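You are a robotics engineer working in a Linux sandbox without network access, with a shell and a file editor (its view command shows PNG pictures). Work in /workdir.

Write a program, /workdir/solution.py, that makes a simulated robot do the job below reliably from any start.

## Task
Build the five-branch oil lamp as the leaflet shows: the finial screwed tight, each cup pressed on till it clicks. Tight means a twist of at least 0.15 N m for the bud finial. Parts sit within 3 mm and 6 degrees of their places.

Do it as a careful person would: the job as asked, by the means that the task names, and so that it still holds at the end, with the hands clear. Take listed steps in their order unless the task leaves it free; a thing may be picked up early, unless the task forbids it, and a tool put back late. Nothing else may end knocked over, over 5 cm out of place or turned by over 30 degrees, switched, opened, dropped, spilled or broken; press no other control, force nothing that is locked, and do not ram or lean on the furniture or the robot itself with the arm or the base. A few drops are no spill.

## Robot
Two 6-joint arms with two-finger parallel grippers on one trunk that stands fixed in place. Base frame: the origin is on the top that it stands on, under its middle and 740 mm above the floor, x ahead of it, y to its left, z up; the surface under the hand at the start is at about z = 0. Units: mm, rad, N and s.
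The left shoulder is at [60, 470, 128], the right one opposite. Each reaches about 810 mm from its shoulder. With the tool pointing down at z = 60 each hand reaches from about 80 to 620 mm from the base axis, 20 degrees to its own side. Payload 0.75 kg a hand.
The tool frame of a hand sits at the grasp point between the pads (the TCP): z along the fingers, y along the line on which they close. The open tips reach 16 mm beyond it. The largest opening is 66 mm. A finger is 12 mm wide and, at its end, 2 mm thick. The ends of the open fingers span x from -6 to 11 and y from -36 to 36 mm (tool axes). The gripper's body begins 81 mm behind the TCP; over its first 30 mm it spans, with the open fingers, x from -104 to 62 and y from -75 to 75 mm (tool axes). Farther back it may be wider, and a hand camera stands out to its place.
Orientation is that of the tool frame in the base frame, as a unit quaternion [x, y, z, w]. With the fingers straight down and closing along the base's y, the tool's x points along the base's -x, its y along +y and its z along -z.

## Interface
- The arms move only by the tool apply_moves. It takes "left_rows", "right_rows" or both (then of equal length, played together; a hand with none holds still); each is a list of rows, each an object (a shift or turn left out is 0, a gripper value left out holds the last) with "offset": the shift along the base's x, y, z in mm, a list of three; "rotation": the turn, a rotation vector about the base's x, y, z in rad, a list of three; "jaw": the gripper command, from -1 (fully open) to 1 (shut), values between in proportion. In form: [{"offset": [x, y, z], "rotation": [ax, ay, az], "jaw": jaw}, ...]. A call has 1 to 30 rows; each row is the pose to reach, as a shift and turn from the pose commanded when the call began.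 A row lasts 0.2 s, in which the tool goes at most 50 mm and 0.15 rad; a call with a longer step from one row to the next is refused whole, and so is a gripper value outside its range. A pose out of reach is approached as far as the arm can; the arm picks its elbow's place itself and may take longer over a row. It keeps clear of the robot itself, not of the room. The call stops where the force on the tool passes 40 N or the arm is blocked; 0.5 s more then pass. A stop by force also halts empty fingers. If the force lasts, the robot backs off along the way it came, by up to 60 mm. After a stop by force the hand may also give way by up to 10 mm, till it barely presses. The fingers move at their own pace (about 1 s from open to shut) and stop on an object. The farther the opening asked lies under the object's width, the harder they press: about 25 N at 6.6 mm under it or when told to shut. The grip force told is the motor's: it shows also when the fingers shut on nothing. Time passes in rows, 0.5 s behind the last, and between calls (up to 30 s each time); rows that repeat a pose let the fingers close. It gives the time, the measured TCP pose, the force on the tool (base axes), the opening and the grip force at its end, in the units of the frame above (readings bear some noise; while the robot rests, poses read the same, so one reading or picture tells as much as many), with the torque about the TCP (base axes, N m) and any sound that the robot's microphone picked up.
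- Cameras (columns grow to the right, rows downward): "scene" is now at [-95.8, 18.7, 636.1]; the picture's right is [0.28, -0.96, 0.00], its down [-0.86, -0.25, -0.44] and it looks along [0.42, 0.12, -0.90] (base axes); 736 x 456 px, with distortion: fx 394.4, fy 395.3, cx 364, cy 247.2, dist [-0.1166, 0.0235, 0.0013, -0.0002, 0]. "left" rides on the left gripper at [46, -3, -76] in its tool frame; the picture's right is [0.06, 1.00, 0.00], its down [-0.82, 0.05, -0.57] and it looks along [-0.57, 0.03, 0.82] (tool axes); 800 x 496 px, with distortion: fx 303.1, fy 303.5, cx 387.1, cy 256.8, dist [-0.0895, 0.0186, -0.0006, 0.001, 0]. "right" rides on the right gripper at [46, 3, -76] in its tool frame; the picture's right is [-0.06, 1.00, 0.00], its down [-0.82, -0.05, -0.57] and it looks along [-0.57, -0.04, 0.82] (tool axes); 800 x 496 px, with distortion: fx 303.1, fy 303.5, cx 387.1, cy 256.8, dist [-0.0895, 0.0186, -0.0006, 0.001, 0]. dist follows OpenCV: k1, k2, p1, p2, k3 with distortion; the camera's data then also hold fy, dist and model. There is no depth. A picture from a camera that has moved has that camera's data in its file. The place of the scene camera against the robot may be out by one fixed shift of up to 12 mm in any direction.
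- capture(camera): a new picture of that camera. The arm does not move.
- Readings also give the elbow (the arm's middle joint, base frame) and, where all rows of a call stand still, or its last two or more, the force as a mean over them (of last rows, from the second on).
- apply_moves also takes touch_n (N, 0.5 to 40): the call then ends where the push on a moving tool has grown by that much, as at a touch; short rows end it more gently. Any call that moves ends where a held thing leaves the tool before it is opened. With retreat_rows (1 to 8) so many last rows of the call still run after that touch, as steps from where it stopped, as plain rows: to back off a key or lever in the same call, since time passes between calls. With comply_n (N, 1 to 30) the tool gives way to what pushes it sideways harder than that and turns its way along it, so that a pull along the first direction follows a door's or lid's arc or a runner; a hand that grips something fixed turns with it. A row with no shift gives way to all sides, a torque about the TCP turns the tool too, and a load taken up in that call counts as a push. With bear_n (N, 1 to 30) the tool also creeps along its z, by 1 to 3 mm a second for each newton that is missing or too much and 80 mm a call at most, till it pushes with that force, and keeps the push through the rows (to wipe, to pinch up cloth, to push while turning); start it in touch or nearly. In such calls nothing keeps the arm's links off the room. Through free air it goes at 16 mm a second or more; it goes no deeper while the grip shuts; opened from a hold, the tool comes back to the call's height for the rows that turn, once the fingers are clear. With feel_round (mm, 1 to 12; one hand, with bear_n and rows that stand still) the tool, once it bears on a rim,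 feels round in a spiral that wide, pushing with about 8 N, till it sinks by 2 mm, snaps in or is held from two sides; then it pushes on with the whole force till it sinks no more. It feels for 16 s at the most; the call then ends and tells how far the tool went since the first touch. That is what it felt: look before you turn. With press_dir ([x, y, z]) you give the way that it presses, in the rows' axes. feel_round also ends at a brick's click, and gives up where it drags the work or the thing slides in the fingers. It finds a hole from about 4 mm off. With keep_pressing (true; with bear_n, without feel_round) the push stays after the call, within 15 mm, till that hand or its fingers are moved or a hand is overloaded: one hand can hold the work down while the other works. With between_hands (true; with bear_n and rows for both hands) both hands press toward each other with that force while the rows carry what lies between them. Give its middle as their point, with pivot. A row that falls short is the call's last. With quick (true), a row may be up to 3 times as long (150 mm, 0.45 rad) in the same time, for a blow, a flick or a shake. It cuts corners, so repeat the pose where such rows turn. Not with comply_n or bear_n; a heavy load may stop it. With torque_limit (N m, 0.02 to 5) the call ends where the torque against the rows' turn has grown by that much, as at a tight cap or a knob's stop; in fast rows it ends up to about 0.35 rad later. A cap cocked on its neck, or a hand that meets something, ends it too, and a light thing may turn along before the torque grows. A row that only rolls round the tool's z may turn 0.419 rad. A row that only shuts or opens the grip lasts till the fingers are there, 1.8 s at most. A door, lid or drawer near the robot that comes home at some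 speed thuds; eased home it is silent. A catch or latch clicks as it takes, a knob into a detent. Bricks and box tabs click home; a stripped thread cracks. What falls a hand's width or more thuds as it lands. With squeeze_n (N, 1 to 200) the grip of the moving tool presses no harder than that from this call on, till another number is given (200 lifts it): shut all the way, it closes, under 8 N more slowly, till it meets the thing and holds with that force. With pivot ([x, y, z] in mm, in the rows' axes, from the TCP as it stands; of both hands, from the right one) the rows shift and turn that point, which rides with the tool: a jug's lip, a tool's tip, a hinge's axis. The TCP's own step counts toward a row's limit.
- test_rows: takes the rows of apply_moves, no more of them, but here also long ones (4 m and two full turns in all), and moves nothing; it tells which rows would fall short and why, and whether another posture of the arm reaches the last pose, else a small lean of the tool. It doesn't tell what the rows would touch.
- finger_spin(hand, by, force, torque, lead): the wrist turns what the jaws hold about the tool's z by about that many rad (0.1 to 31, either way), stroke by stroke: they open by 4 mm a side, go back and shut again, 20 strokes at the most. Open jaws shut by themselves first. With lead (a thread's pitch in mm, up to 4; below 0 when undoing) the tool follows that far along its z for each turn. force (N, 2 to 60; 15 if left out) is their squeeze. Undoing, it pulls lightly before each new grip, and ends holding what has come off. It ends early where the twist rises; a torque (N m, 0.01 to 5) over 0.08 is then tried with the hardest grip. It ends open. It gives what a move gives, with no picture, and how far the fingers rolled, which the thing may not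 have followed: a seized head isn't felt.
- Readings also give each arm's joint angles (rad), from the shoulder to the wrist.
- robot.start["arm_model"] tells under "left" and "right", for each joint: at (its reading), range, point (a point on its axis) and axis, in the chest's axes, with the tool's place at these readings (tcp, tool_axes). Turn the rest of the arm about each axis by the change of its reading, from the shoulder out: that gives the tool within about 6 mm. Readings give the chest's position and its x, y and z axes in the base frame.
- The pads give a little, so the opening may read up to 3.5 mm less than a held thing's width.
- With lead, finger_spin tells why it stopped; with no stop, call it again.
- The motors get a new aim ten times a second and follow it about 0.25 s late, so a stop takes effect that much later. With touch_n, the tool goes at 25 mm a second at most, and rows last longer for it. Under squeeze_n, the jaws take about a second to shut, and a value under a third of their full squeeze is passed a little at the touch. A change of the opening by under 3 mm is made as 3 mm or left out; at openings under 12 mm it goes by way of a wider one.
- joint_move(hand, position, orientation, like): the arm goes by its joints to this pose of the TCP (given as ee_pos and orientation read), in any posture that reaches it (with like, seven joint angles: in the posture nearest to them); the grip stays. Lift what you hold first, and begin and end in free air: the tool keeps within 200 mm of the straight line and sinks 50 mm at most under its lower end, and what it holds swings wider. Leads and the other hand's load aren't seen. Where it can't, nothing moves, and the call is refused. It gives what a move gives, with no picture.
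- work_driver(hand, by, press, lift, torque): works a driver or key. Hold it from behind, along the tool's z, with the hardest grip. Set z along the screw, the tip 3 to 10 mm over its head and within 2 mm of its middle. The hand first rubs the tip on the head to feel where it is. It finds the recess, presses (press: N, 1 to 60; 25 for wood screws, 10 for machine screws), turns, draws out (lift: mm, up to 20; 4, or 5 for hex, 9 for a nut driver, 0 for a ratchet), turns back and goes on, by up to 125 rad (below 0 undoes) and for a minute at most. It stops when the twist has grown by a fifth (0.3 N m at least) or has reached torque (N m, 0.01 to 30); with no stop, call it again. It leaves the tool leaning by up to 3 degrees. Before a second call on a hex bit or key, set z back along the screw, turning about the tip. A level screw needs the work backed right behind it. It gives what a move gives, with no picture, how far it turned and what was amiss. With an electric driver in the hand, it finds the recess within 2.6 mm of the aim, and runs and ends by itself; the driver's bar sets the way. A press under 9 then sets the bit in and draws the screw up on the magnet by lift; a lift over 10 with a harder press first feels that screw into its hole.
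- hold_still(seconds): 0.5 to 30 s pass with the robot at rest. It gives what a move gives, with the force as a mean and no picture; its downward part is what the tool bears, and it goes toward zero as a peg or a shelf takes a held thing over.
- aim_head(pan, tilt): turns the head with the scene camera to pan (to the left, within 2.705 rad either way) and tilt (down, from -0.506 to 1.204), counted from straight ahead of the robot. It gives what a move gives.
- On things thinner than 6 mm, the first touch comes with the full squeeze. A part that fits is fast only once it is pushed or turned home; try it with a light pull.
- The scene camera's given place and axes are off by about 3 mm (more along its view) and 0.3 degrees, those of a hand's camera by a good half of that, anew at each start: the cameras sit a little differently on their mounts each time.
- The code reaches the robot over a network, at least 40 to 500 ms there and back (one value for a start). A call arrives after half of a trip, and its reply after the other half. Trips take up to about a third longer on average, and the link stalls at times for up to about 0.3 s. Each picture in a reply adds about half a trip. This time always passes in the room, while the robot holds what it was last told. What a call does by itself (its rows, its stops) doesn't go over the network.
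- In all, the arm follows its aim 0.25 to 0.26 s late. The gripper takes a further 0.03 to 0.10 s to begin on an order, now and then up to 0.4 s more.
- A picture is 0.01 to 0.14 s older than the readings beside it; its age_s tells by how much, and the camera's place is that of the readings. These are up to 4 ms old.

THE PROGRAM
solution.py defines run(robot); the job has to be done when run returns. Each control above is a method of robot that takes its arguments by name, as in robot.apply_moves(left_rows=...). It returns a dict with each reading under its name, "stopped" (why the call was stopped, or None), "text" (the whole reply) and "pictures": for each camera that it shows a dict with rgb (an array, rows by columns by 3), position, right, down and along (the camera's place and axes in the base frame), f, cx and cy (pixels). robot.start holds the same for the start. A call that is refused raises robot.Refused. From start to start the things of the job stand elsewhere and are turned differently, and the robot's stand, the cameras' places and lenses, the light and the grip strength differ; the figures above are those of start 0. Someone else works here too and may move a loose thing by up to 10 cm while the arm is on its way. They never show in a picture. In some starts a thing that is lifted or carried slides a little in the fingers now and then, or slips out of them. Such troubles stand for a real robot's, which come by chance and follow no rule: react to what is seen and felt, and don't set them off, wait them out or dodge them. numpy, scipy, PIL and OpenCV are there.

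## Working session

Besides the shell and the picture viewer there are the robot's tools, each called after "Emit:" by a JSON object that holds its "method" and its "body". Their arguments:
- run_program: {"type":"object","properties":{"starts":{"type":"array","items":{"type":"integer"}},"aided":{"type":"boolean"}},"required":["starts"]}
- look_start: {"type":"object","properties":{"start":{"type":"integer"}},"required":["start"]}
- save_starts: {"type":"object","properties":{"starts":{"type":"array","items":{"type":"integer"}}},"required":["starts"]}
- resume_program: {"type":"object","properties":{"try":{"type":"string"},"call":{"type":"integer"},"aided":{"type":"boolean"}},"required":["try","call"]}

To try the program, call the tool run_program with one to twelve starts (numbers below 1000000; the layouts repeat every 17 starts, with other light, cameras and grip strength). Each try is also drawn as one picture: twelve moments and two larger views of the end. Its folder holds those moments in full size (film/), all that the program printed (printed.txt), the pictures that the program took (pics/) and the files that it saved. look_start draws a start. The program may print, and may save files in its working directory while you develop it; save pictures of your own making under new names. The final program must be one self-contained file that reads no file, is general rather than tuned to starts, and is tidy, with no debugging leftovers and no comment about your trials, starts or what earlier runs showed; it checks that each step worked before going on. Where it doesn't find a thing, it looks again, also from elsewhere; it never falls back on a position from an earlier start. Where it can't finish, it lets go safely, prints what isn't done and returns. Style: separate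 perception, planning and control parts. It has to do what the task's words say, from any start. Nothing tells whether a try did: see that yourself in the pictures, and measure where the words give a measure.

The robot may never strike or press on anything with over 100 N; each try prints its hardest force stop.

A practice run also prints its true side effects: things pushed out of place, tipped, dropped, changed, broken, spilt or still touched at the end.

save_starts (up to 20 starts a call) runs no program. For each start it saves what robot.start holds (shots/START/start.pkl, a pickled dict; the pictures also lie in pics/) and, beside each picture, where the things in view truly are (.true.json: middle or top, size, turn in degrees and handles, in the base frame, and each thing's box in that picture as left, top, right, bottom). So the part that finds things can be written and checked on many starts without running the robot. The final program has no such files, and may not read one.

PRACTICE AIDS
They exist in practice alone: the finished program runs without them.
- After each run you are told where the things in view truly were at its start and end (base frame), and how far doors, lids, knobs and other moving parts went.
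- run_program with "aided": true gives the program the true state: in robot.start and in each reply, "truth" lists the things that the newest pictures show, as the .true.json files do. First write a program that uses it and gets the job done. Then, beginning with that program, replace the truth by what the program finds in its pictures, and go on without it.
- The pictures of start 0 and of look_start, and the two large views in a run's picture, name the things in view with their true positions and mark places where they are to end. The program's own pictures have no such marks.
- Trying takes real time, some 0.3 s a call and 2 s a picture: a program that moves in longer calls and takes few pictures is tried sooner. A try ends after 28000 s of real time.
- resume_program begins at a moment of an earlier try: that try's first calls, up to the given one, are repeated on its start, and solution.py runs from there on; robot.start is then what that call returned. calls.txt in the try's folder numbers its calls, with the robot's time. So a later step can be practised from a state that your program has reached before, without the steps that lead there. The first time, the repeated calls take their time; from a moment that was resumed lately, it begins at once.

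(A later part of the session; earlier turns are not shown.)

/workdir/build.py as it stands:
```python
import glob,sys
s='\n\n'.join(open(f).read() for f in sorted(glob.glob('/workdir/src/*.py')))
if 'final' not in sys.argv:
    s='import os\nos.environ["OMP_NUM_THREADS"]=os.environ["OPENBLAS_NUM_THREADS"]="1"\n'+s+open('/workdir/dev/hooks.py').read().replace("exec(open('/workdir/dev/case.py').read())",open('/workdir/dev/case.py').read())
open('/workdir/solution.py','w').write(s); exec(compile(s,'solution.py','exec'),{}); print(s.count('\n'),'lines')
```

View /workdir/runs/046_start113/film.png

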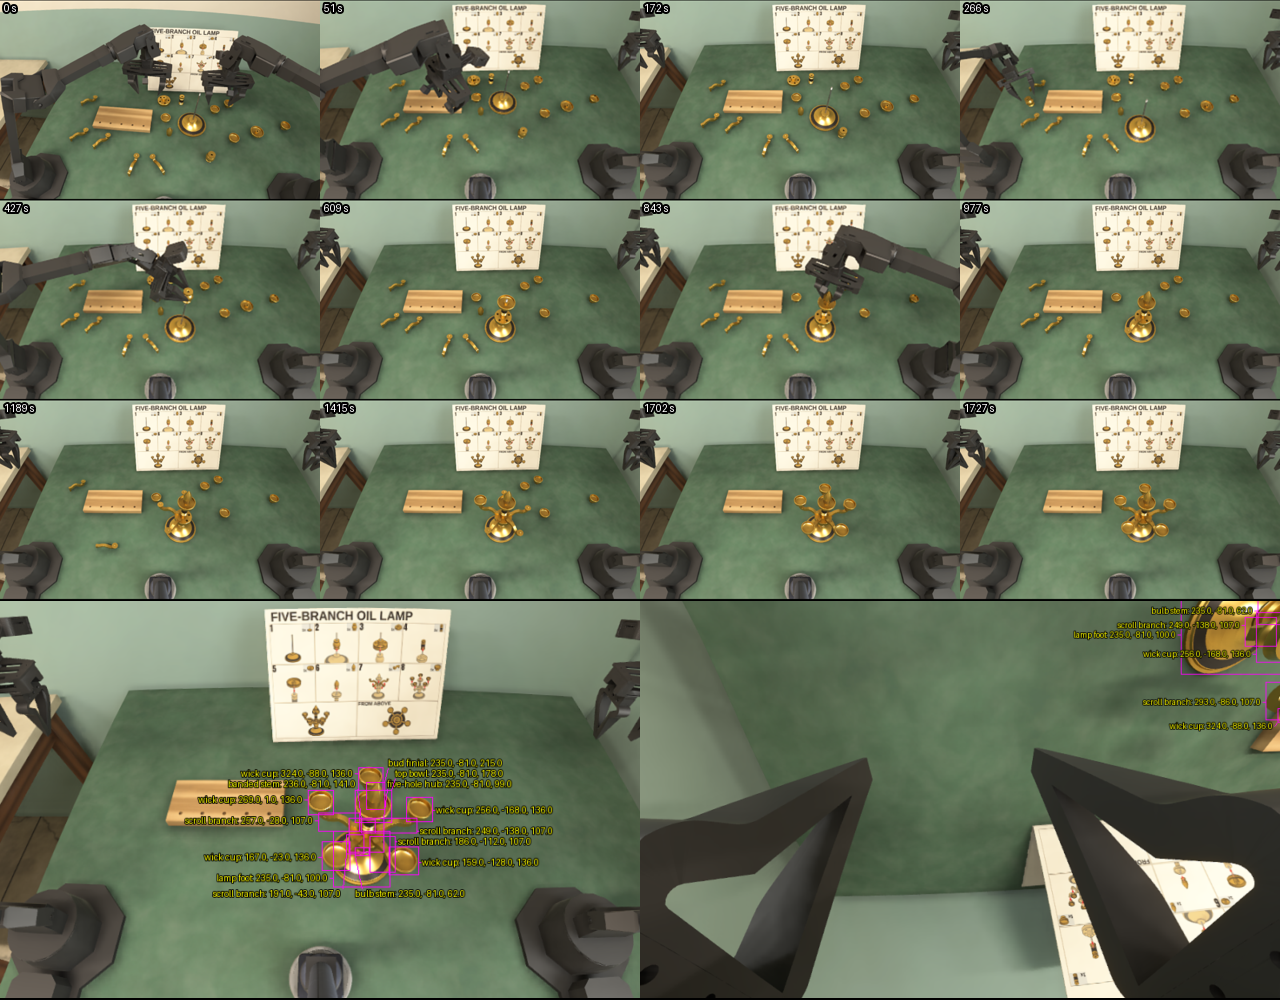

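```bash
cd /workdir; ls runs/046_start102 runs/046_start102/film; ls runs/046_start102/pics | wc -l; head -20 runs/046_start102/calls.txt; grep -n -i "spin\|stop\|click" runs/046_start102/calls.txt | head -30; cat src/85_fitter.py
```

```text
runs/046_start102:
calls.txt
film
film.png
pics
printed.txt
solution.py

runs/046_start102/film:
00_0s.png
01_88s.png
02_270s.png
03_476s.png
04_781s.png
05_851s.png
06_1223s.png
07_1635s.png
08_1872s.png
09_2040s.png
10_2368s.png
11_2483s.png
672
1 2.2 s apply_moves
2 8.6 s apply_moves
3 10.4 s apply_moves
4 13.2 s apply_moves
5 14.7 s aim_head
6 15.0 s capture
7 26.8 s apply_moves
8 27.1 s capture
9 31.1 s apply_moves
10 31.4 s capture
11 35.2 s apply_moves
12 35.5 s capture
13 39.5 s apply_moves
14 39.8 s capture
15 43.9 s apply_moves
16 44.2 s capture
17 49.8 s apply_moves
18 50.1 s capture
19 55.8 s apply_moves
20 56.2 s capture
# ======================================================================================
# Control, part 4: mounting parts and fastening them
# ======================================================================================


class Fitter(Porter):
    STROKE = 2.36  # the wrist rolls this far to either side
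    # The finial is tight once the twist, which reads about 0.04 N m high, averages this over so many readings.
    TIGHT = ((0.3, 1), (0.24, 3), (0.2, 8))
    HARDEST_PRESS = 32.0
    MOST_STALLS, MOST_SWIVEL = 8, 0.1  # a tenon is set anew after so many idle steps, or such a turn in the fingers

    def gauge(self, arm, station):
        """Measures the seat from three places side by side, and then what is held."""
        room, middle, views = self.planner.room(arm), shift(*station.lead) @ station.pose @ inverse(arm.held.pose), []
        for side in (1, -1):
            across = side * middle[:3, 1]
            arm.glide(shift(*across * room.free_way(middle, across, 40, arm.opening, arm.held, margin=8)) @ middle)
            views.append(arm.look())
            views[-1].screens += arm.load_bodies()
        arm.glide(middle)
        views.append(arm.look())
        self.check_hold(arm, views[-1])
        views[-1].screens += arm.load_bodies()
        bearer = station.seat.parent
        if not self.bench.locate_lamp(views, bearer):
            self.bench.lose(bearer, views[-1])
            raise Setback("the lamp is not where it was")
        if bearer.shape is BRANCH and not self.bench.sits(bearer, views):
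            self.bench.doubted.append(bearer)
            raise Setback("a branch does not show in its socket")

    def poise(self, arm, pose):
        """Holds the part in a pose; one that is round keeps its turn about its axis."""
        if arm.held.shape is not BRANCH:
            pose = pose @ turn(z=heading((inverse(pose) @ arm.held.world)[:3, 0]))
        arm.glide(pose @ inverse(arm.held.pose), 6)

    def check_room(self, move):
        arm = move.arm
        if not self.planner.room(arm).allows(move.station.pose @ inverse(arm.held.pose), move.grip.opening, margin=0):
            raise Setback(f"the {arm.held.shape.name} has slid too far in the fingers")

    def enter(self, arm, mouth, depth):
        """Sets the hole in the held part's underside over a peg whose top is at the mouth (a pose)."""
        ahead = unit(arm.pose[:3, 0] * [1, 1, 0])
        for along, across in ((0, 0), (1.3, 0), (-1.3, 0), (0, 1.3), (0, -1.3), (2.6, 0), (-2.6, 0)):
            self.poise(arm, mouth @ shift(z=10))
            self.check_hold(arm)
            aim = mouth[:3, 3] + along * ahead + across * np.cross(UP, ahead)
            if self.sink(arm, np.zeros(3), aim, depth, stirs=2):
                self.check_hold(arm)
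                if (mouth - arm.held.world)[2, 3] > depth - 1:
                    return
        raise Setback(f"the {arm.held.shape.name} does not go on")

    def leave(self, move, height=0.0):
        """Lets go of the part on its seat."""
        part, seat = move.part, move.station.seat
        yaw = heading((inverse(seat.world) @ part.world)[:, 0])
        part.attach(seat, seat.world @ shift(z=height) @ turn(z=yaw))
        self.bench.mount(part)
        self.release(move.arm, move.grip.opening, FASTENING.get(part.shape, [move.grip])[0].approach)

    def inspect(self, move):
        views = [move.arm.look()]
        if not (self.bench.locate_lamp(views, move.part) and self.bench.sits(move.part, views)):
            self.verify(move.part)

    def stack(self, move):
        """Threads a part onto the rod and leads it down as far as the hand can go."""
        arm, part, seat = move.arm, move.part, move.station.seat
        self.enter(arm, self.bench.foot.world @ shift(z=ROD_TOP), 4)
        height = (part.world - seat.world)[2, 3]
        lowest = max(height - self.planner.room(arm).free_way(arm.pose, -UP, height, move.grip.opening, margin=2), 3)
        for stride in (8, 14, 22, 32, 42, 50):
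            height = max(height - stride, lowest)
            self.poise(arm, seat.world @ shift(z=height))
            if height <= lowest:
                break
        self.leave(move)
        self.inspect(move)

    def start_thread(self, move):
        arm, top = move.arm, self.bench.foot.world @ shift(z=ROD_TOP)
        self.enter(arm, top, 3)
        self.sink(arm, np.zeros(3), top[:3, 3], 8)
        self.stroke(arm, [])
        self.leave(move, height=5)

    def stroke(self, arm, twists):
        """Rolls the wrist to the end of its way, noting the twists; tells whether the finial came tight."""
        while arm.joints[5] < self.STROKE - 0.06:
            arm.roll(min(0.12 if twists and twists[-1] > 0.1 else 0.4, self.STROKE + 0.04 - arm.joints[5]))
            twists.append(abs(arm.torque[2]))
            if any(sum(twists[-count:]) > count * limit for limit, count in self.TIGHT):
                return True
        return False

    def screw(self, move):
        arm, finial, twists = move.arm, move.part, []
        for _ in range(13):
            arm.roll(-FINIAL.period * round((arm.joints[5] + self.STROKE) / FINIAL.period))
            arm.trim(shift(*(finial.world @ move.grip.pose - arm.pose)[:3, 3]) @ arm.pose, 0.7, 2)
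            self.grasp(move)
            tight = self.stroke(arm, twists)
            height = 0 if tight else max(finial.pose[2, 3] - 0.7, 0)
            yaw = heading((inverse(finial.parent.world) @ arm.pose @ inverse(move.grip.pose))[:, 0])
            finial.pose = shift(z=height) @ turn(z=yaw)
            arm.grip(move.grip.opening)
            if tight:
                return True
        return False

    def feed(self, arm, seat):
        """Leads the tenon down its socket, with a look before each step; tells whether it came home.

        Once it is in the socket's mouth it is not steered any more, only stirred where it sticks.
        """
        branch, hold, deepest, stalls = arm.held, arm.held.pose, -np.inf, 0
        while stalls <= self.MOST_STALLS and norm(difference(branch.pose, hold)[3:]) < self.MOST_SWIVEL:
            self.bench.track(branch, arm.look())
            tip = apply(branch.world, -TENON_LENGTH * UP)
            *miss, depth = seat.world[:3, 3] - tip
            stalls, deepest = (0, depth) if depth > deepest + 0.4 else (stalls + 1, deepest)
            if depth > TENON_LENGTH - min(0.7 + 0.5 * stalls, 1.8):
                return True
            if depth < -1.5 and not stalls:
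                arm.retare()
            if depth < 0.8:
                sideways = 0.7 * np.array(miss)
                down = np.clip(-depth / 2, 1, 3) * (norm(miss) < 0.9 + 0.4 * max(-depth, 0))
            else:
                sideways, down = (0, 0), np.clip(min(depth / 2, TENON_LENGTH - depth), 1, 2.5)
            spare_force = np.clip(2 + abs(depth), 3, 8) - arm.pressure
            stir = min(1.2 + 0.3 * stalls, 3) if stalls and depth > -1 else 0
            arm.nudge([*sideways, -np.clip(spare_force / 2, -0.5, down)], tip, stir)
        return False

    def plug(self, move):
        """The push turns the branch's far end down in the fingers, so it is held a little high."""
        arm, seat = move.arm, move.station.seat
        for _ in range(3):
            self.poise(arm, seat.world @ from_twist([0, 0, TENON_LENGTH + 8, 0, -0.025, 0]))
            if self.feed(arm, seat):
                self.leave(move)
                return self.inspect(move)
            arm.glide(shift(z=TENON_LENGTH + 9 + (seat.world - move.part.world)[2, 3]) @ arm.pose, 6)
            self.check_hold(arm)
            self.check_room(move)
        raise Setback("the tenon does not go in")

    def set_cup(self, move):
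        arm, top = move.arm, move.station.seat.world @ shift(z=PIN_TOP - PIN_SEAT)
        self.enter(arm, top, 3)
        self.leave(move, height=1)

    def press(self, move):
        """Pushes a cup home with the tips of the shut fingers on its floor; tells whether it clicked."""
        arm = move.arm
        for _ in range(24):
            if arm.clicked or arm.force[2] > self.HARDEST_PRESS:
                break
            arm.push(-2.0 * UP)
        return arm.clicked

    def fasten(self, move):
        part = move.part
        self.bench.unfastened[part] += 1
        self.close_in(move)
        if self.screw(move) if part.shape is FINIAL else self.press(move):
            del self.bench.unfastened[part]
        self.withdraw(move.arm)
        if part.shape is CUP:
            self.inspect(move)

    def perform(self, move):
        """Picks a part up and sets it down or mounts it."""
        arm, shape, station = move.arm, move.part.shape, move.station
        self.pick(move)
        if station.seat is None:
            return self.set_down(arm, station, move.grip.opening)
        if shape is FINIAL:
            roll = arm.linkage.joints(station.pose @ move.grip.pose)[5]
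            station = station._replace(pose=station.pose @ turn(z=roll + self.STROKE))
        for hand in self.arms:
            hand.clicked = False
        self.carry(arm, station)
        self.gauge(arm, station)
        self.check_room(move)
        {FINIAL: self.start_thread, BRANCH: self.plug, CUP: self.set_cup}.get(shape, self.stack)(move)
```

```bash
cd /workdir; python - <<'E'
import glob,cv2,numpy as np
ims=[]
for s in range(102,114):
    f=sorted(glob.glob(f'runs/046_start{s}/film/*.png'))[-1]; im=cv2.imread(f)[60:340,110:530].copy(); cv2.putText(im,str(s),(4,20),0,0.7,(0,255,255),2); ims.append(im)
cv2.imwrite('tmp/ends046.png',np.vstack([np.hstack(ims[k:k+4]) for k in (0,4,8)]))
E
ls runs/046_start102/pics | grep png | head -130 | tr '\n' ' '; cat runs/046_start102/pics/$(ls runs/046_start102/pics | grep json | sed -n 50p); grep -v "apply_moves$\|capture$" runs/046_start102/calls.txt | head; cat runs/046_start102/printed.txt
```

```text
000_left.png 000_right.png 000_scene.png 008_scene.png 011_left.png 013_left.png 016_left.png 018_left.png 021_left.png 024_left.png 027_left.png 032_right.png 035_right.png 037_right.png 040_right.png 043_right.png 046_right.png 050_scene.png 053_left.png 055_left.png 060_left.png 065_left.png 067_left.png 069_left.png 071_left.png 081_left.png 092_left.png 095_scene.png 097_left.png 099_left.png 1000_left.png 1002_left.png 1004_left.png 1006_left.png 1009_left.png 1013_scene.png 1015_left.png 1017_left.png 1022_left.png 1027_left.png 1029_left.png 1031_left.png 1033_left.png 1035_left.png 1037_left.png 1039_left.png 1041_left.png 1043_left.png 1045_left.png 1047_left.png 1049_left.png 1051_left.png 1053_left.png 1056_left.png 105_left.png 1061_scene.png 1063_right.png 1065_right.png 1069_right.png 1073_right.png 1075_right.png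 1077_right.png 1079_right.png 1081_right.png 1083_right.png 1085_right.png 1087_right.png 1089_right.png 1091_right.png 1093_right.png 1095_right.png 1097_right.png 1099_right.png 1101_right.png 1103_right.png 1106_right.png 1109_scene.png 110_left.png 1111_left.png 1113_left.png 1117_left.png 1119_left.png 1127_left.png 112_left.png 1130_scene.png 1134_right.png 1136_right.png 1141_right.png 1146_right.png 1148_right.png 114_left.png 1150_right.png 1152_right.png 1154_right.png 1156_right.png 1158_right.png 1160_right.png 1162_right.png 1164_right.png 1166_right.png 1168_right.png 116_left.png 1170_right.png 1172_right.png 1174_right.png 1176_right.png 1178_right.png 1180_right.png 1183_right.png 1185_right.png 1187_right.png 1189_right.png 1191_right.png 1193_right.png 1196_right.png 1198_right.png 1200_right.png 1202_right.png 1204_right.png 1206_right.png 1208_right.png 1210_right.png 1213_right.png 1217_scene.png 1219_right.png 1221_right.png 1225_right.png 1229_right.png 1231_right.png 1233_right.png {"position": [238.3, -41.3, 224.0], "right": [0.2472, -0.9686, 0.0267], "down": [-0.9648, -0.2435, 0.0999], "along": [-0.0902, -0.0504, -0.9946], "f": 303.1, "cx": 387.1, "cy": 256.8, "fy": 303.5, "dist": [-0.0895, 0.0186, -0.0006, 0.001, 0], "model": "radial", "age_s": 0.021}5 14.7 s aim_head
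22 63.6 s joint_move
36 102.8 s joint_move
75 202.2 s joint_move
116 270.2 s joint_move
154 329.5 s joint_move
194 390.1 s joint_move
214 428.3 s joint_move
303 581.1 s joint_move
314 597.6 s joint_move
Setback: stopped in row 4 (right hand): the force on the tool passed its limit at 40 N (the readings are from after the stop); the commanded pose is now the measured one
Setback: the bud finial does not go on
The lamp is built.
```

View /workdir/tmp/ends046.png

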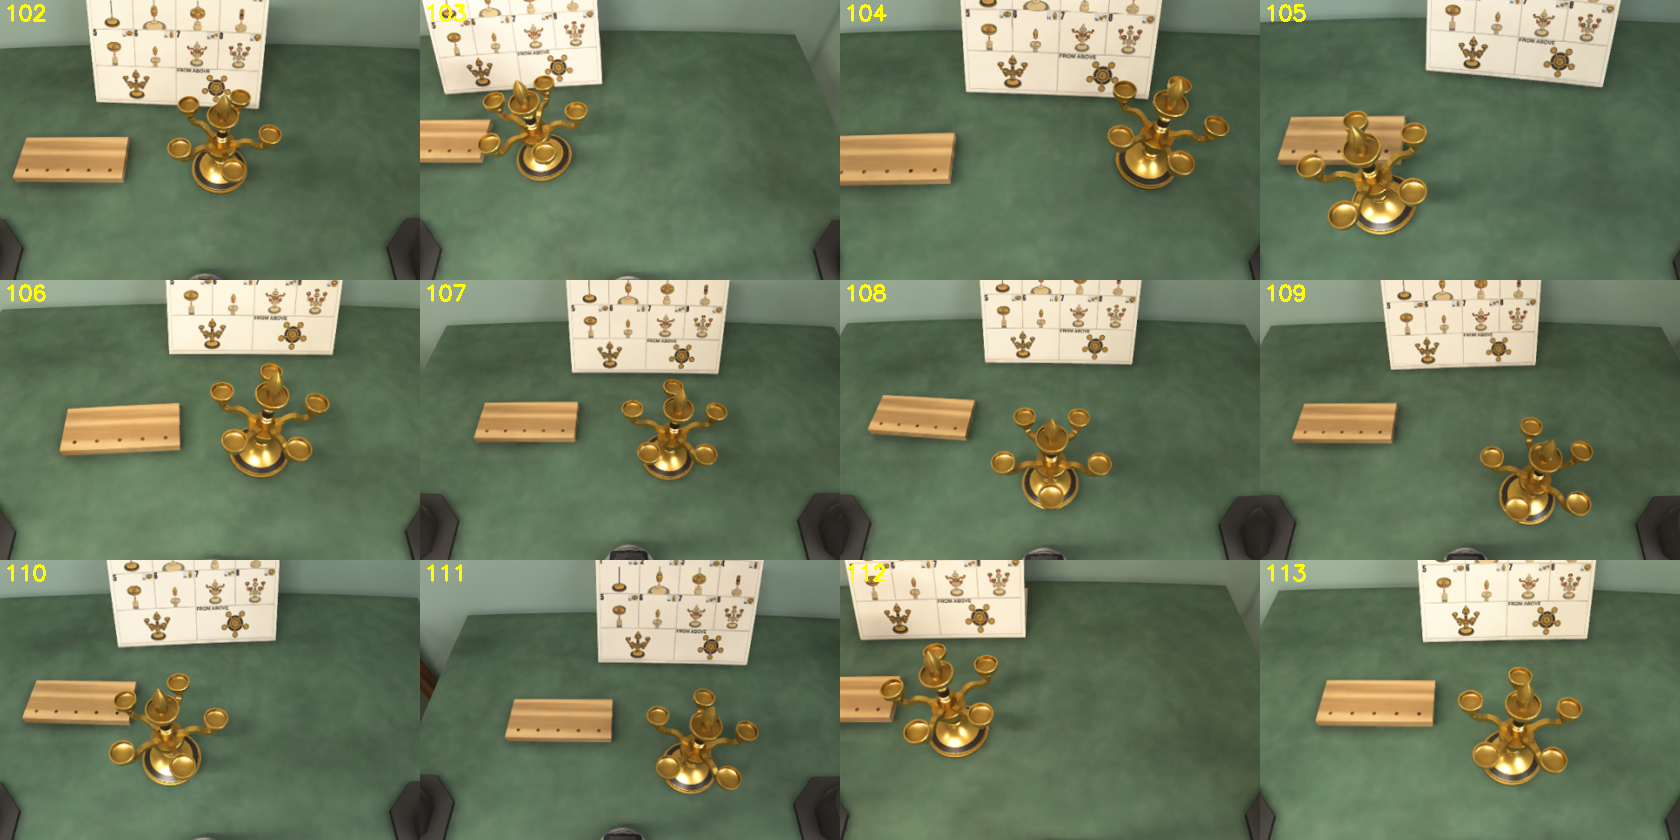

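View /workdir/runs/046_start102/film.png

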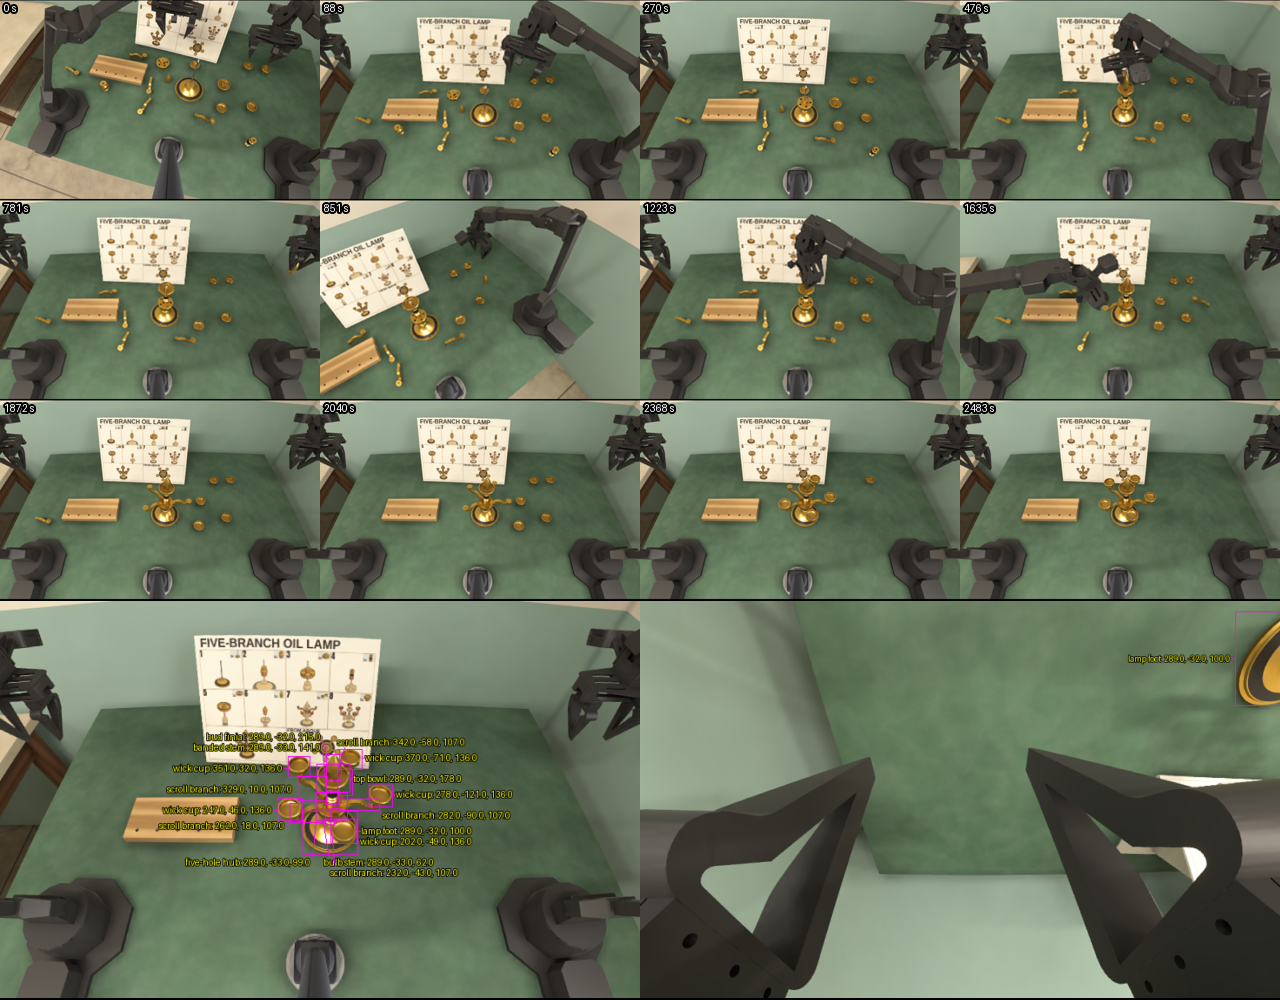

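```bash
cd /workdir; cp -r src tmp/src046; cp solution.py tmp/final046.py; cat dev/case.py; printf 'RESUME=None; LIMIT=460\n' > dev/case.py; python build.py; cat src/70_control.py; sed -n 200,420p runs/046_start102/calls.txt | awk '{printf "%s:%s%s ", $1,$2,substr($4,1,1)}'
```

```text
RESUME=None; LIMIT=1800
2709 lines
# ======================================================================================
# Control, part 1: driving one soft arm
# ======================================================================================


class Setback(Exception):
    """A step did not go as meant; it may be tried again after a fresh look."""


class Arm:
    """Keeps track of one arm and leads it so that the tool, not just the command, arrives."""

    ROW_SHIFT, ROW_TURN, MOST_ROWS = 40.0, 0.135, 30
    BREAKAWAY = 0.0008  # the joint motion that is worth taking up the whole of a joint's friction for
    THINNEST = 4.0  # fingers that shut farther than this are empty
    SMOOTH_JOINTS = [0, 2, 4]  # the others stick too much for small steps

    def __init__(self, robot, name):
        self.robot, self.name = robot, name
        self.linkage = self.nominal = Linkage(SHOULDERS[name])
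        self.hand, self.held = Frame(np.eye(4)), None
        self.tare = 0.0  # the lift that friction and load feign in free air
        self.drive = np.zeros(6)  # the way that each joint was last driven, from -1 to 1
        self.shut = self.clicked = False
        self.in_free_air = True
        self.read(robot.start)
        self.aim = self.joints + self.sag(self.joints)
        self.linkage = Linkage(SHOULDERS[name], inverse(self.pose) @ camera_pose(robot.start["pictures"][name]))
        self.parking = self.nominal.posture(0, 250, 290)

    @property
    def pose(self):
        return self.hand.pose

    @property
    def parked(self):
        return abs(self.joints - self.parking).max() < 0.1

    @property
    def lag(self):
        """How far each joint's command lies beyond what merely bears the arm's weight."""
        return self.aim - self.sag(self.joints) - self.joints

    @property
    def load(self):
        return WEIGHTS[self.held.shape] if self.held else 0.0

    @property
    def lift(self):
        """The upward force that the shoulder's torque tells of; the other joints' friction stays out of it."""
        wrist = apply(self.pose, -Linkage.HAND * UP) - self.linkage.shoulder
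        return self.force[2] - wrist[2] * (self.force[:2] @ wrist[:2]) / (wrist[:2] @ wrist[:2])

    @property
    def pressure(self):
        return self.lift - self.tare

    def load_bodies(self):
        return [Body(self.held.shape, self.held.world)] if self.held else []

    def sag(self, joints):
        shoulder, elbow = self.linkage.levers(joints)
        shoulder, elbow = (7.6 + 0.55 * self.load) * shoulder, (2.4 + 0.25 * self.load) * elbow
        return 1e-5 * np.array([0, 1000 - shoulder, -elbow, 0, 0, 0])

    def friction(self, joints):
        """The lag that each joint can be trusted to bear without moving."""
        return 0.00085 * np.array([2.3, 2.5 + 0.04 * self.linkage.levers(joints)[0], 7, 1.5, 3.8, 1.5])

    def excess(self):
        """The part of the lag that friction does not account for."""
        friction = self.friction(self.joints)
        return self.lag - np.clip(self.lag, -friction, friction)

    def locate(self, measured_pose):
        self.joints = self.nominal.joints(measured_pose)
        self.hand.pose = self.linkage.pose(self.joints)

    def read(self, reply):
        position, orientation, self.opening, force, torque = (
            reply[f"{self.name}_{key}"] for key in ("ee_pos", "orientation", "opening", "wrist_force", "wrist_torque"))
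        self.force, self.torque = np.array(force, float), np.array(torque, float)
        heard = " ".join(line for line in reply["text"].splitlines() if line.startswith("heard"))
        self.clicked |= "snap" in heard or "click" in heard
        self.locate(from_twist([*position, *Rotation.from_quat(orientation).as_rotvec()]))

    def look(self):
        picture = self.robot.capture(camera=self.name)["pictures"][self.name]
        self.locate(camera_pose(picture) @ inverse(self.linkage.mount))
        view = View(picture, self.linkage.camera(self.joints))
        view.screens = arm_bodies(self.linkage, self.joints, self.opening)[3:]
        for finger in view.screens:
            finger.attach(view)
        return view

    def send(self, aims, opening=None):
        """Commands the joint angles one after the other, splitting steps that are too long for one row."""
        rows = [self.aim]
        for aim in aims:
            step = difference(self.nominal.pose(aim), self.nominal.pose(rows[-1]))
            count = int(max(norm(step[:3]) / 47, norm(step[3:]) / 0.144)) + 1
            rows.extend(np.linspace(rows[-1], aim, count + 1)[1:])
        for first in range(1, len(rows), self.MOST_ROWS):
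            self.play(rows[first:first + self.MOST_ROWS], opening)

    def play(self, aims, opening):
        begin = self.nominal.pose(self.aim)
        steps = [difference(self.nominal.pose(aim), begin).tolist() for aim in aims]
        rows = [{"offset": step[:3], "rotation": step[3:]} for step in steps]
        if opening is not None:
            rows[0]["jaw"] = float(np.clip(1 - 2 * opening / OPEN, -1, 1))
            self.shut = opening == 0
        reply = self.robot.apply_moves(**{f"{self.name}_rows": rows})
        self.read(reply)
        self.aim = self.joints if reply["stopped"] else aims[-1]
        if self.held and (self.opening < self.THINNEST or "left the tool" in str(reply["stopped"])):
            name, self.held = self.held.shape.name, None
            raise Setback(f"the {name} slipped out of the fingers")
        if reply["stopped"]:
            raise Setback(reply["stopped"])

    def anchor(self):
        """Commands the present aim outright; rows only add steps to it, and a stop leaves it unknown."""
        pose = self.nominal.pose(self.aim)
        with suppress(self.robot.Refused):
            self.read(self.robot.joint_move(hand=self.name, position=pose[:3, 3].tolist(),
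                                            orientation=Rotation.from_matrix(pose[:3, :3]).as_quat().tolist()))

    def follow(self, path, opening=None):
        """Leads the joints along the path; the command runs ahead by what sag and friction take."""
        lag, before, aims = self.lag - self.excess(), self.joints, []
        self.in_free_air = False
        for joints in path:
            friction = self.friction(joints)
            lag = np.clip(lag + friction * (joints - before) / self.BREAKAWAY, -friction, friction)
            aims.append(joints + self.sag(joints) + lag)
            before, self.drive = joints, lag / friction
        self.send(aims, opening)
        self.tare = self.lift
        self.check_arrival(path[-1])

    def check_arrival(self, goal, most_miss=20.0):
        """An arm that has not got to its goal is not left pushing toward it."""
        if norm(difference(self.linkage.pose(goal), self.pose)[:3]) > most_miss:
            self.linkage.barred.append(goal)
            self.aim = self.aim - self.excess()
            self.anchor()
            raise Setback("the arm was held up on its way")

    def swing(self, goal, opening=None):
        """Moves straight in joint space through free air, easing in and out; a stretched arm goes slower."""
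        probes = [self.linkage.pose(joints) for joints in np.linspace(self.joints, goal, 9)]
        steps = np.array([difference(after, before) for before, after in zip(probes, probes[1:])])
        rows = 8 * max(norm(steps[:, :3], axis=1).max() / self.ROW_SHIFT,
                       norm(steps[:, 3:], axis=1).max() / self.ROW_TURN)
        rows *= 1 + min(ramp(min(goal[2], self.joints[2]), 1.4, 0.9), 1)
        shares = np.cumsum([0.3, 0.6] + [1] * int(max(rows - 0.7, 0)) + [0.6, 0.2, 0])
        self.follow(self.joints + np.outer(shares / shares[-1], goal - self.joints), opening)
        self.aim = self.aim - self.excess()
        self.in_free_air = True

    def glide(self, goal, pace=15.0):
        """Moves the tool on a straight line, by so many mm a row."""
        step = difference(goal, self.pose)
        if norm(step[3:]) < 0.005:
            step[3:] = 0
        count = int(max(norm(step[:3]) / pace, norm(step[3:]) / self.ROW_TURN)) + 1
        shares = np.minimum(np.arange(1, count + 2) / count, 1)
        self.follow(self.linkage.joints(np.array([displaced(self.pose, share * step) for share in shares])))

    def nudge(self, step, point=None, stir=0.0):
        """Shifts a point that rides with the tool (else the TCP) by a few mm; the tool's lean gives a little.

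        With stir, the tool circles round the new place, at first so many mm off it, and twists to and fro.
        """
        local = np.zeros(3) if point is None else apply(inverse(self.pose), point)
        axes, friction = np.eye(6)[self.SMOOTH_JOINTS], self.friction(self.joints)
        rates = np.array([apply(self.linkage.pose(self.joints + 1e-4 * axis), local) - apply(self.pose, local)
                          for axis in axes]) / 1e-4
        change = np.linalg.solve(rates @ rates.T + 100 * np.eye(3), rates @ step) @ axes
        before, self.drive = self.drive, np.clip(self.drive + change / (2 * self.BREAKAWAY), -1, 1)
        aim, circling = self.aim + change + 0.8 * friction * (self.drive - before), []
        if stir:
            swings = stir / np.array([norm(rates[0]), np.inf, np.inf, np.inf, norm(rates[2]), 50])
            phases = np.arange(12)[:, None] * np.pi / 3 + [0, 0, 0, 0, np.pi / 2, np.pi / 4]
            circling = aim + (swings + friction * (swings > 0)) * np.sin(phases) * ramp(phases, 15, 8)
            self.drive[swings > 0] = 0
        self.send([*circling, aim, aim])

    def retare(self):
        """Takes note of a reading in free air."""
        self.tare += np.clip(self.pressure, -2, 2) / 2

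    def push(self, step):
        """Shifts the command, whatever the tool does: against something the push grows with it."""
        joints = self.linkage.joints(shift(*step) @ self.pose)
        aim = self.aim + joints - self.joints + self.sag(joints) - self.sag(self.joints)
        self.send([aim, aim])

    def roll(self, angle):
        count = int(abs(angle) / self.ROW_TURN) + 1
        self.send(self.aim + np.outer(np.arange(1, count + 1) / count, [0, 0, 0, 0, 0, angle]))

    def trim(self, goal, sideways=1.2, upward=1.5):
        """Takes out what is left of the way to the goal, unless the fingers meet something."""
        for _ in range(6):
            miss = difference(goal, self.pose)[:3]
            if (norm(miss[:2]) < sideways and abs(miss[2]) < upward) or self.pressure > 8:
                return
            if norm(miss) > 5:
                self.glide(goal, 5)
            else:
                self.nudge(0.8 * miss)

    def grip(self, opening):
        self.send([self.aim], opening)
200:402.7a 201:404.1a 202:406.3a 203:406.6c 204:409.1a 205:412.2a 206:412.5c 207:415.2a 208:416.5a 209:417.7a 210:419.8a 211:422.1a 212:422.3c 213:427.3a 214:428.3j 215:428.6c 216:436.1a 217:437.7a 218:441.1a 219:441.4c 220:443.5a 221:443.9c 222:446.4a 223:447.5a 224:448.9a 225:451.1a 226:451.4c 227:458.8a 228:461.4a 229:463.1a 230:463.4c 231:465.3a 232:465.6c 233:467.1a 234:467.4c 235:469.5a 236:469.8c 237:471.4a 238:472.6a 239:473.8a 240:475.1a 241:476.3a 242:477.5a 243:478.8a 244:480.0a 245:483.6a 246:484.8a 247:486.0a 248:489.6a 249:490.8a 250:492.3a 251:492.6c 252:494.4a 253:495.8a 254:497.0a 255:498.1a 256:501.8a 257:503.0a 258:504.1a 259:507.8a 260:509.1a 261:510.7a 262:511.0c 263:512.5a 264:514.0a 265:515.1a 266:516.4a 267:517.6a 268:518.8a 269:520.0a 270:521.3a 271:524.9a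 272:526.1a 273:527.3a 274:528.6a 275:529.8a 276:531.1a 277:532.2a 278:535.9a 279:537.1a 280:538.3a 281:539.5a 282:540.7a 283:542.1a 284:542.5c 285:544.0a 286:545.2a 287:546.3a 288:547.7a 289:548.0c 290:549.5a 291:550.7a 292:551.9a 293:553.2a 294:556.8a 295:558.1a 296:561.7a 297:563.0a 298:564.5a 299:565.5a 300:567.4a 301:574.3a 302:580.1a 303:581.1j 304:581.4c 305:584.7a 306:585.0c 307:587.5a 308:588.7a 309:589.9a 310:591.1a 311:593.3a 312:593.6c 313:596.5a 314:597.6j 315:597.9c 316:600.9a 317:601.2c 318:603.4a 319:603.6c 320:606.0a 321:607.4a 322:609.5a 323:609.8c 324:617.9a 325:623.4a 326:626.0a 327:627.6a 328:627.9c 329:629.9a 330:630.1c 331:631.5a 332:631.9c 333:634.0a 334:634.2c 335:635.8a 336:637.0a 337:638.2a 338:639.5a 339:640.6a 340:641.9a 341:643.0a 342:644.3a 343:647.9a 344:651.5a 345:652.8a 346:653.9a 347:655.1a 348:656.4a 349:658.0a 350:658.3c 351:659.8a 352:661.0a 353:662.3a 354:663.6a 355:667.2a 356:668.4a 357:672.1a 358:673.4a 359:674.6a 360:676.2a 361:676.6c 362:678.2a 363:679.4a 364:680.6a 365:681.8a 366:683.0a 367:686.6a 368:687.9a 369:689.1a 370:690.3a 371:691.5a 372:695.1a 373:696.3a 374:697.5a 375:699.2a 376:699.5c 377:701.0a 378:704.6a 379:705.8a 380:707.1a 381:708.3a 382:709.6a 383:713.1a 384:714.4a 385:715.6a 386:716.8a 387:718.0a 388:719.2a 389:720.8a 390:721.0c 391:722.6a 392:723.8a 393:725.1a 394:726.3a 395:727.5a 396:731.2a 397:732.4a 398:733.6a 399:737.2a 400:738.4a 401:739.6a 402:741.2a 403:741.5c 404:743.0a 405:746.7a 406:747.9a 407:751.5a 408:752.7a 409:753.9a 410:755.1a 411:756.3a 412:758.0a 413:758.2c 414:759.8a 415:761.0a 416:762.2a 417:763.4a 418:764.7a 419:765.9a 420:766.9a 
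```

Emit:
{"method": "run_program", "body": {"starts": [102], "aided": true}}

```text
start 102: the program ran to its end; ended at 875 s after 461 calls; force stops 0; side effects: lamp branch is still touched; picture: runs/047_start102/film.png
truly, at the start (base frame, mm): lamp foot middle [287.0, -30.0, 100.0], turned -93.0 degrees; bulb stem middle [203.0, 330.0, 22.0], turned -90.0 degrees; five-hole hub middle [394.0, 115.0, 16.0], turned -73.0 degrees; banded stem middle [106.0, -297.0, 26.0], turned -85.0 degrees; top bowl middle [342.0, -176.0, 11.0], turned -34.0 degrees; scroll branch middle [257.0, 140.0, 14.0], turned -173.0 degrees; scroll branch middle [404.0, 241.0, 14.0], turned -80.0 degrees; scroll branch middle [162.0, -110.0, 14.0], turned -97.0 degrees; scroll branch middle [249.0, 521.0, 14.0], turned -104.0 degrees; scroll branch middle [158.0, 133.0, 14.0], turned 159.0 degrees; bud finial middle [307.0, 70.0, 26.0], turned -68.0 degrees; wick cup middle [410.0, -33.0, 13.0], turned 110.0 degrees; wick cup middle [477.0, -286.0, 13.0], turned 50.0 degrees; wick cup middle [483.0, -374.0, 13.0], turned -47.0 degrees; wick cup middle [259.0, -301.0, 13.0], turned 100.0 degrees; wick cup middle [222.0, -173.0, 13.0], turned 32.0 degrees
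truly, at the end (base frame, mm): lamp foot middle [287.0, -30.0, 100.0], turned -94.0 degrees; bulb stem middle [287.0, -30.0, 62.0], turned 2.0 degrees; five-hole hub middle [287.0, -29.0, 99.0], turned -25.0 degrees; banded stem middle [288.0, -30.0, 141.0], turned 38.0 degrees; top bowl middle [287.0, -29.0, 178.0], turned 26.0 degrees; scroll branch middle [257.0, 140.0, 14.0], turned -173.0 degrees; scroll branch middle [404.0, 241.0, 14.0], turned -80.0 degrees; scroll branch middle [347.0, -396.0, 63.0], turned 60.0 degrees; scroll branch middle [249.0, 521.0, 14.0], turned -104.0 degrees; scroll branch middle [158.0, 133.0, 14.0], turned 159.0 degrees; bud finial middle [287.0, -30.0, 215.0], turned 44.0 degrees; wick cup middle [398.0, -198.0, 13.0], turned 34.0 degrees; wick cup middle [477.0, -286.0, 13.0], turned 50.0 degrees; wick cup middle [483.0, -374.0, 13.0], turned -47.0 degrees; wick cup middle [259.0, -301.0, 13.0], turned 100.0 degrees; wick cup middle [222.0, -173.0, 13.0], turned 32.0 degrees
rror('call limit')
                       ^^^^^^^^^^^^^^^^^^^^^^^^^^^^^^^^
RuntimeError: call limit

calls 461 real 1758 cpu 82 lamp 6
```

```bash
cd /workdir; python build.py final; printf 'RESUME=None; LIMIT=1800\n' > dev/case.py; awk '/perform.*finial/{f=1} f' runs/047_start102/trace.txt | head -60 | cut -c1-190; ls runs/046_start102/pics | grep png | sort -n | awk -F_ '$1>225 && $1<430' | tr '\n' ' '
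```

```text
2587 lines
 perform #198 t669 left bud finial at [309.  69.  26.] grip [ 0.  0. 22.] lean 0.15i -> table [150.  50.   0.] q [-1.37  0.31  1.84  0.01  0.84  0.05]
  close_in #198 t669
   .swing #199 miss [-1.03 -0.31 -2.84] F [-6.  10.  -0.1] p0.0 ex [0. 0. 0.]
   locate v200 True [0.87] 0.87 [ 0.   -0.04 -0.07  0.02 -0.01 21.04]
   .glide #201 miss [-0.01  0.68  0.01  0.11  0.02  0.39] F [ 1.1 -1.2  3.4] p0.0 ex [-0.4  0.5 -0.6]
   locate v202 True [0.87 0.87] 0.87 [ 0.13  0.04  0.45 -0.    0.07 -0.12]
   .glide #203 miss [ 0.42  0.47  0.1   0.08 -0.12  0.44] F [ 0.6 -0.8  3.9] p0.0 ex [-0.1  0.3 -0.5]
   .trim #203 miss [ 0.42  0.47 -0.9   0.08 -0.12  0.44] F [ 0.6 -0.8  3.9] p0.0 ex [-0.1  0.3 -0.5]
  .grip #204 25.00 F [1.2 0.5 7.7] p4.0 ex [ 0.1  0.1 -0. ]
  .glide #205 miss [-0.06  0.5   3.   -0.24  0.03  0.25] F [ 0.9 -1.7 -8.6] p0.0 ex [-0.2  0.1  3.2]
  locate_held v206 True [0.76] 0.76 [ 0.94  0.52 -0.07 -0.36  0.05 -0.05]
  set_down #206 t692
   carry #206 t692
    .swing #207 miss [0.52 1.57 4.52] F [  6.  -10.   -3.2] p0.0 ex [0. 0. 0.]
    .swing #208 miss [-0.42  0.49 -3.32] F [-2.2  7.8 -1.3] p0.0 ex [0. 0. 0.]
   locate_held v209 True [0.74] 0.74 [ 0.17  0.03 -0.17  0.03 -0.3  -0.07]
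   .glide #210 miss [ 1.55  0.27 -0.62 -0.13  0.07  0.24] F [-0.9 -1.3  3.3] p0.0 ex [ 1.5  0.3 -0.6]
   sink #210 t709
    .nudge #211 [ 1.07  0.18 -3.  ] at [-0.83 -0.3   3.52] F [-0.4 -1.3  2.8] p-0.5 ex [ 1.7  0.5 -0.7]
    .nudge #212 [ 0.58  0.21 -1.76] at [0.04 0.28 1.03] F [-1.4  0.2  1.7] p-0.9 ex [ 1.2  0.3 -0.5]
    .nudge #213 [-0.03 -0.19 -1.2 ] at [ 0.38 -0.11  0.2 ] F [-0.4 -1.8 10. ] p6.8 ex [ 1.1  0.6 -1. ]
    -> False
   .grip #214 46.10 F [-0.7  4.1 -1.1] p-2.8 ex [ 0.7 -0.  -0.8]
   .glide #215 miss [ 1.75 -0.09  2.5  -0.44 -0.23  0.16] F [ 0.4 -1.  -7. ] p0.0 ex [1.7 0.2 2.6]
   locate v216 True [0.89] 0.89 [-1.4  -0.32 -0.   -0.04 -0.07  3.18]
step #216 t724
 take_stock #216 t724
  .swing #217 miss [0.21 0.31 1.81] F [ 3.6 -1.7 -4. ] p0.0 ex [0. 0. 0.]
 perform #219 t735 right bud finial at [149.  50.  26.] grip [-2. -1. 19.] lean 0.00i -> seat [290. -31. 189.] q [ 1.06  0.52  0.85  0.06  1.79 -0.1 ]
  close_in #219 t735
   .swing #221 miss [-0.27  0.31  0.15] F [ -1.8 -11.2  -6. ] p0.0 ex [0. 0. 0.]
   .swing #222 miss [ 2.03 -2.2  -3.67] F [ -2.6 -13.8  -2. ] p0.0 ex [0. 0. 0.]
   locate v223 True [0.92] 0.92 [-0.7  -0.1   0.19  0.11  0.1  -1.53]
   .glide #224 miss [ 0.1  -0.56 -2.7  -0.52  0.23 -0.44] F [-0.1  1.1  3.4] p0.0 ex [ 0.1 -0.7 -4.2]
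   locate v225 True [0.93 0.88] 0.90 [-0.06 -0.05  0.09  0.09 -0.02 -1.26]
   .glide #226 miss [-0.2  -1.12 -2.77 -0.38  0.11 -0.52] F [0.5 1.2 3.7] p0.0 ex [-0.3 -1.  -2.8]
   .nudge #227 [-0.16 -0.9  -3.02] at [148.02  49.64  30.35] F [1.  1.2 3.3] p-0.4 ex [-0.3 -1.2 -3.1]
   .trim #227 miss [ 0.19 -0.3  -1.08 -0.38  0.1  -0.38] F [1.  1.2 3.3] p-0.4 ex [-0.3 -1.2 -3.1]
  .grip #228 25.00 F [-0.3  1.3  8. ] p4.3 ex [-0.4 -1.1 -2.7]
  .glide #229 miss [-1.32 -0.48  0.33 -0.14  0.06  0.01] F [ 0.3  1.6 -7.7] p0.0 ex [-0.2 -0.5  0.5]
  locate_held v230 True [0.77] 0.77 [-0.17  0.7  -0.97 -0.15 -0.3  -0.12]
  carry #230 t767
   .swing #231 miss [ 0.14 -1.72  1.3 ] F [ 2.7  6.6 -2.5] p0.0 ex [0. 0. 0.]
   .swing #232 miss [ 0.15  2.37 -3.16] F [0.4 2.8 3.3] p0.0 ex [0. 0. 0.]
  gauge #232 t781
   .glide #233 miss [ 0.63 -0.54  1.43  0.17 -0.15 -0.25] F [ 9.4 15.3  5.4] p0.0 ex [ 0.3 -0.3  0.6]
   .glide #235 miss [-0.89  1.56 -1.46 -0.2   0.02 -0.38] F [ -8.3 -17.5  -9.8] p0.0 ex [-1.   1.6 -1.4]
   .glide #237 miss [ 0.32  0.01  1.59  0.08 -0.03 -0.01] F [10.3 19.6  7.2] p0.0 ex [ 0.3 -0.2  0. ]
   locate_held v238 True [0.79] 0.79 [ 0.04  0.01 -0.08 -0.02 -0.21 -0.04]
   locate_lamp v238 True [0.86 0.84 0.83] 0.88 [ 0.   -0.48 -0.45  0.    0.    0.  ]
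  start_thread #238 t796
   enter #238 t796
    .glide #239 miss [ 0.09 -0.14  1.53  0.16 -0.22 -0.  ] F [10.2 21.1  7.7] p0.0 ex [ 0. -0.  0.]
    locate_held v240 True [0.81] 0.81 [ 0.03  0.01 -0.07 -0.   -0.1  -0.04]
    sink #240 t802
     .nudge #241 [-0.27 -0.67 -3.  ] at [-0.4  -0.31  5.55] F [11.  19.3  6.1] p-0.7 ex [ 0.  -0.6  0. ]
     .nudge #242 [ 0.28  0.22 -2.77] at [-0.32 -1.05  4.15] F [ 6.6 13.3  4. ] p2.1 ex [ 0.2 -0.1  0. ]
     .nudge #243 [ 0.22  0.74 -2.07] at [ 0.01 -0.38  1.54] F [10.  18.5  7. ] p0.5 ex [0. 0. 0.]
     .nudge #244 [-0.01  0.27 -1.2 ] at [ 0.16 -0.22  1.66] F [ 8.  13.1  4.1] p1.0 ex [-0.  0. -0.]
     .nudge #245 [-0.12  0.15 -1.2 ] at [0.41 0.25 1.67] F [ 8.3 17.   5.8] p0.5 ex [-0.1  0.1 -0. ]
227_left.png 229_left.png 233_left.png 237_left.png 243_left.png 246_scene.png 250_right.png 252_right.png 257_right.png 262_right.png 264_right.png 266_right.png 268_right.png 284_right.png 296_right.png 319_right.png 324_right.png 340_scene.png 342_right.png 348_right.png 351_scene.png 353_right.png 355_right.png 359_right.png 364_right.png 367_right.png 369_right.png 371_right.png 387_right.png 399_right.png 415_right.png 429_right.png 
```

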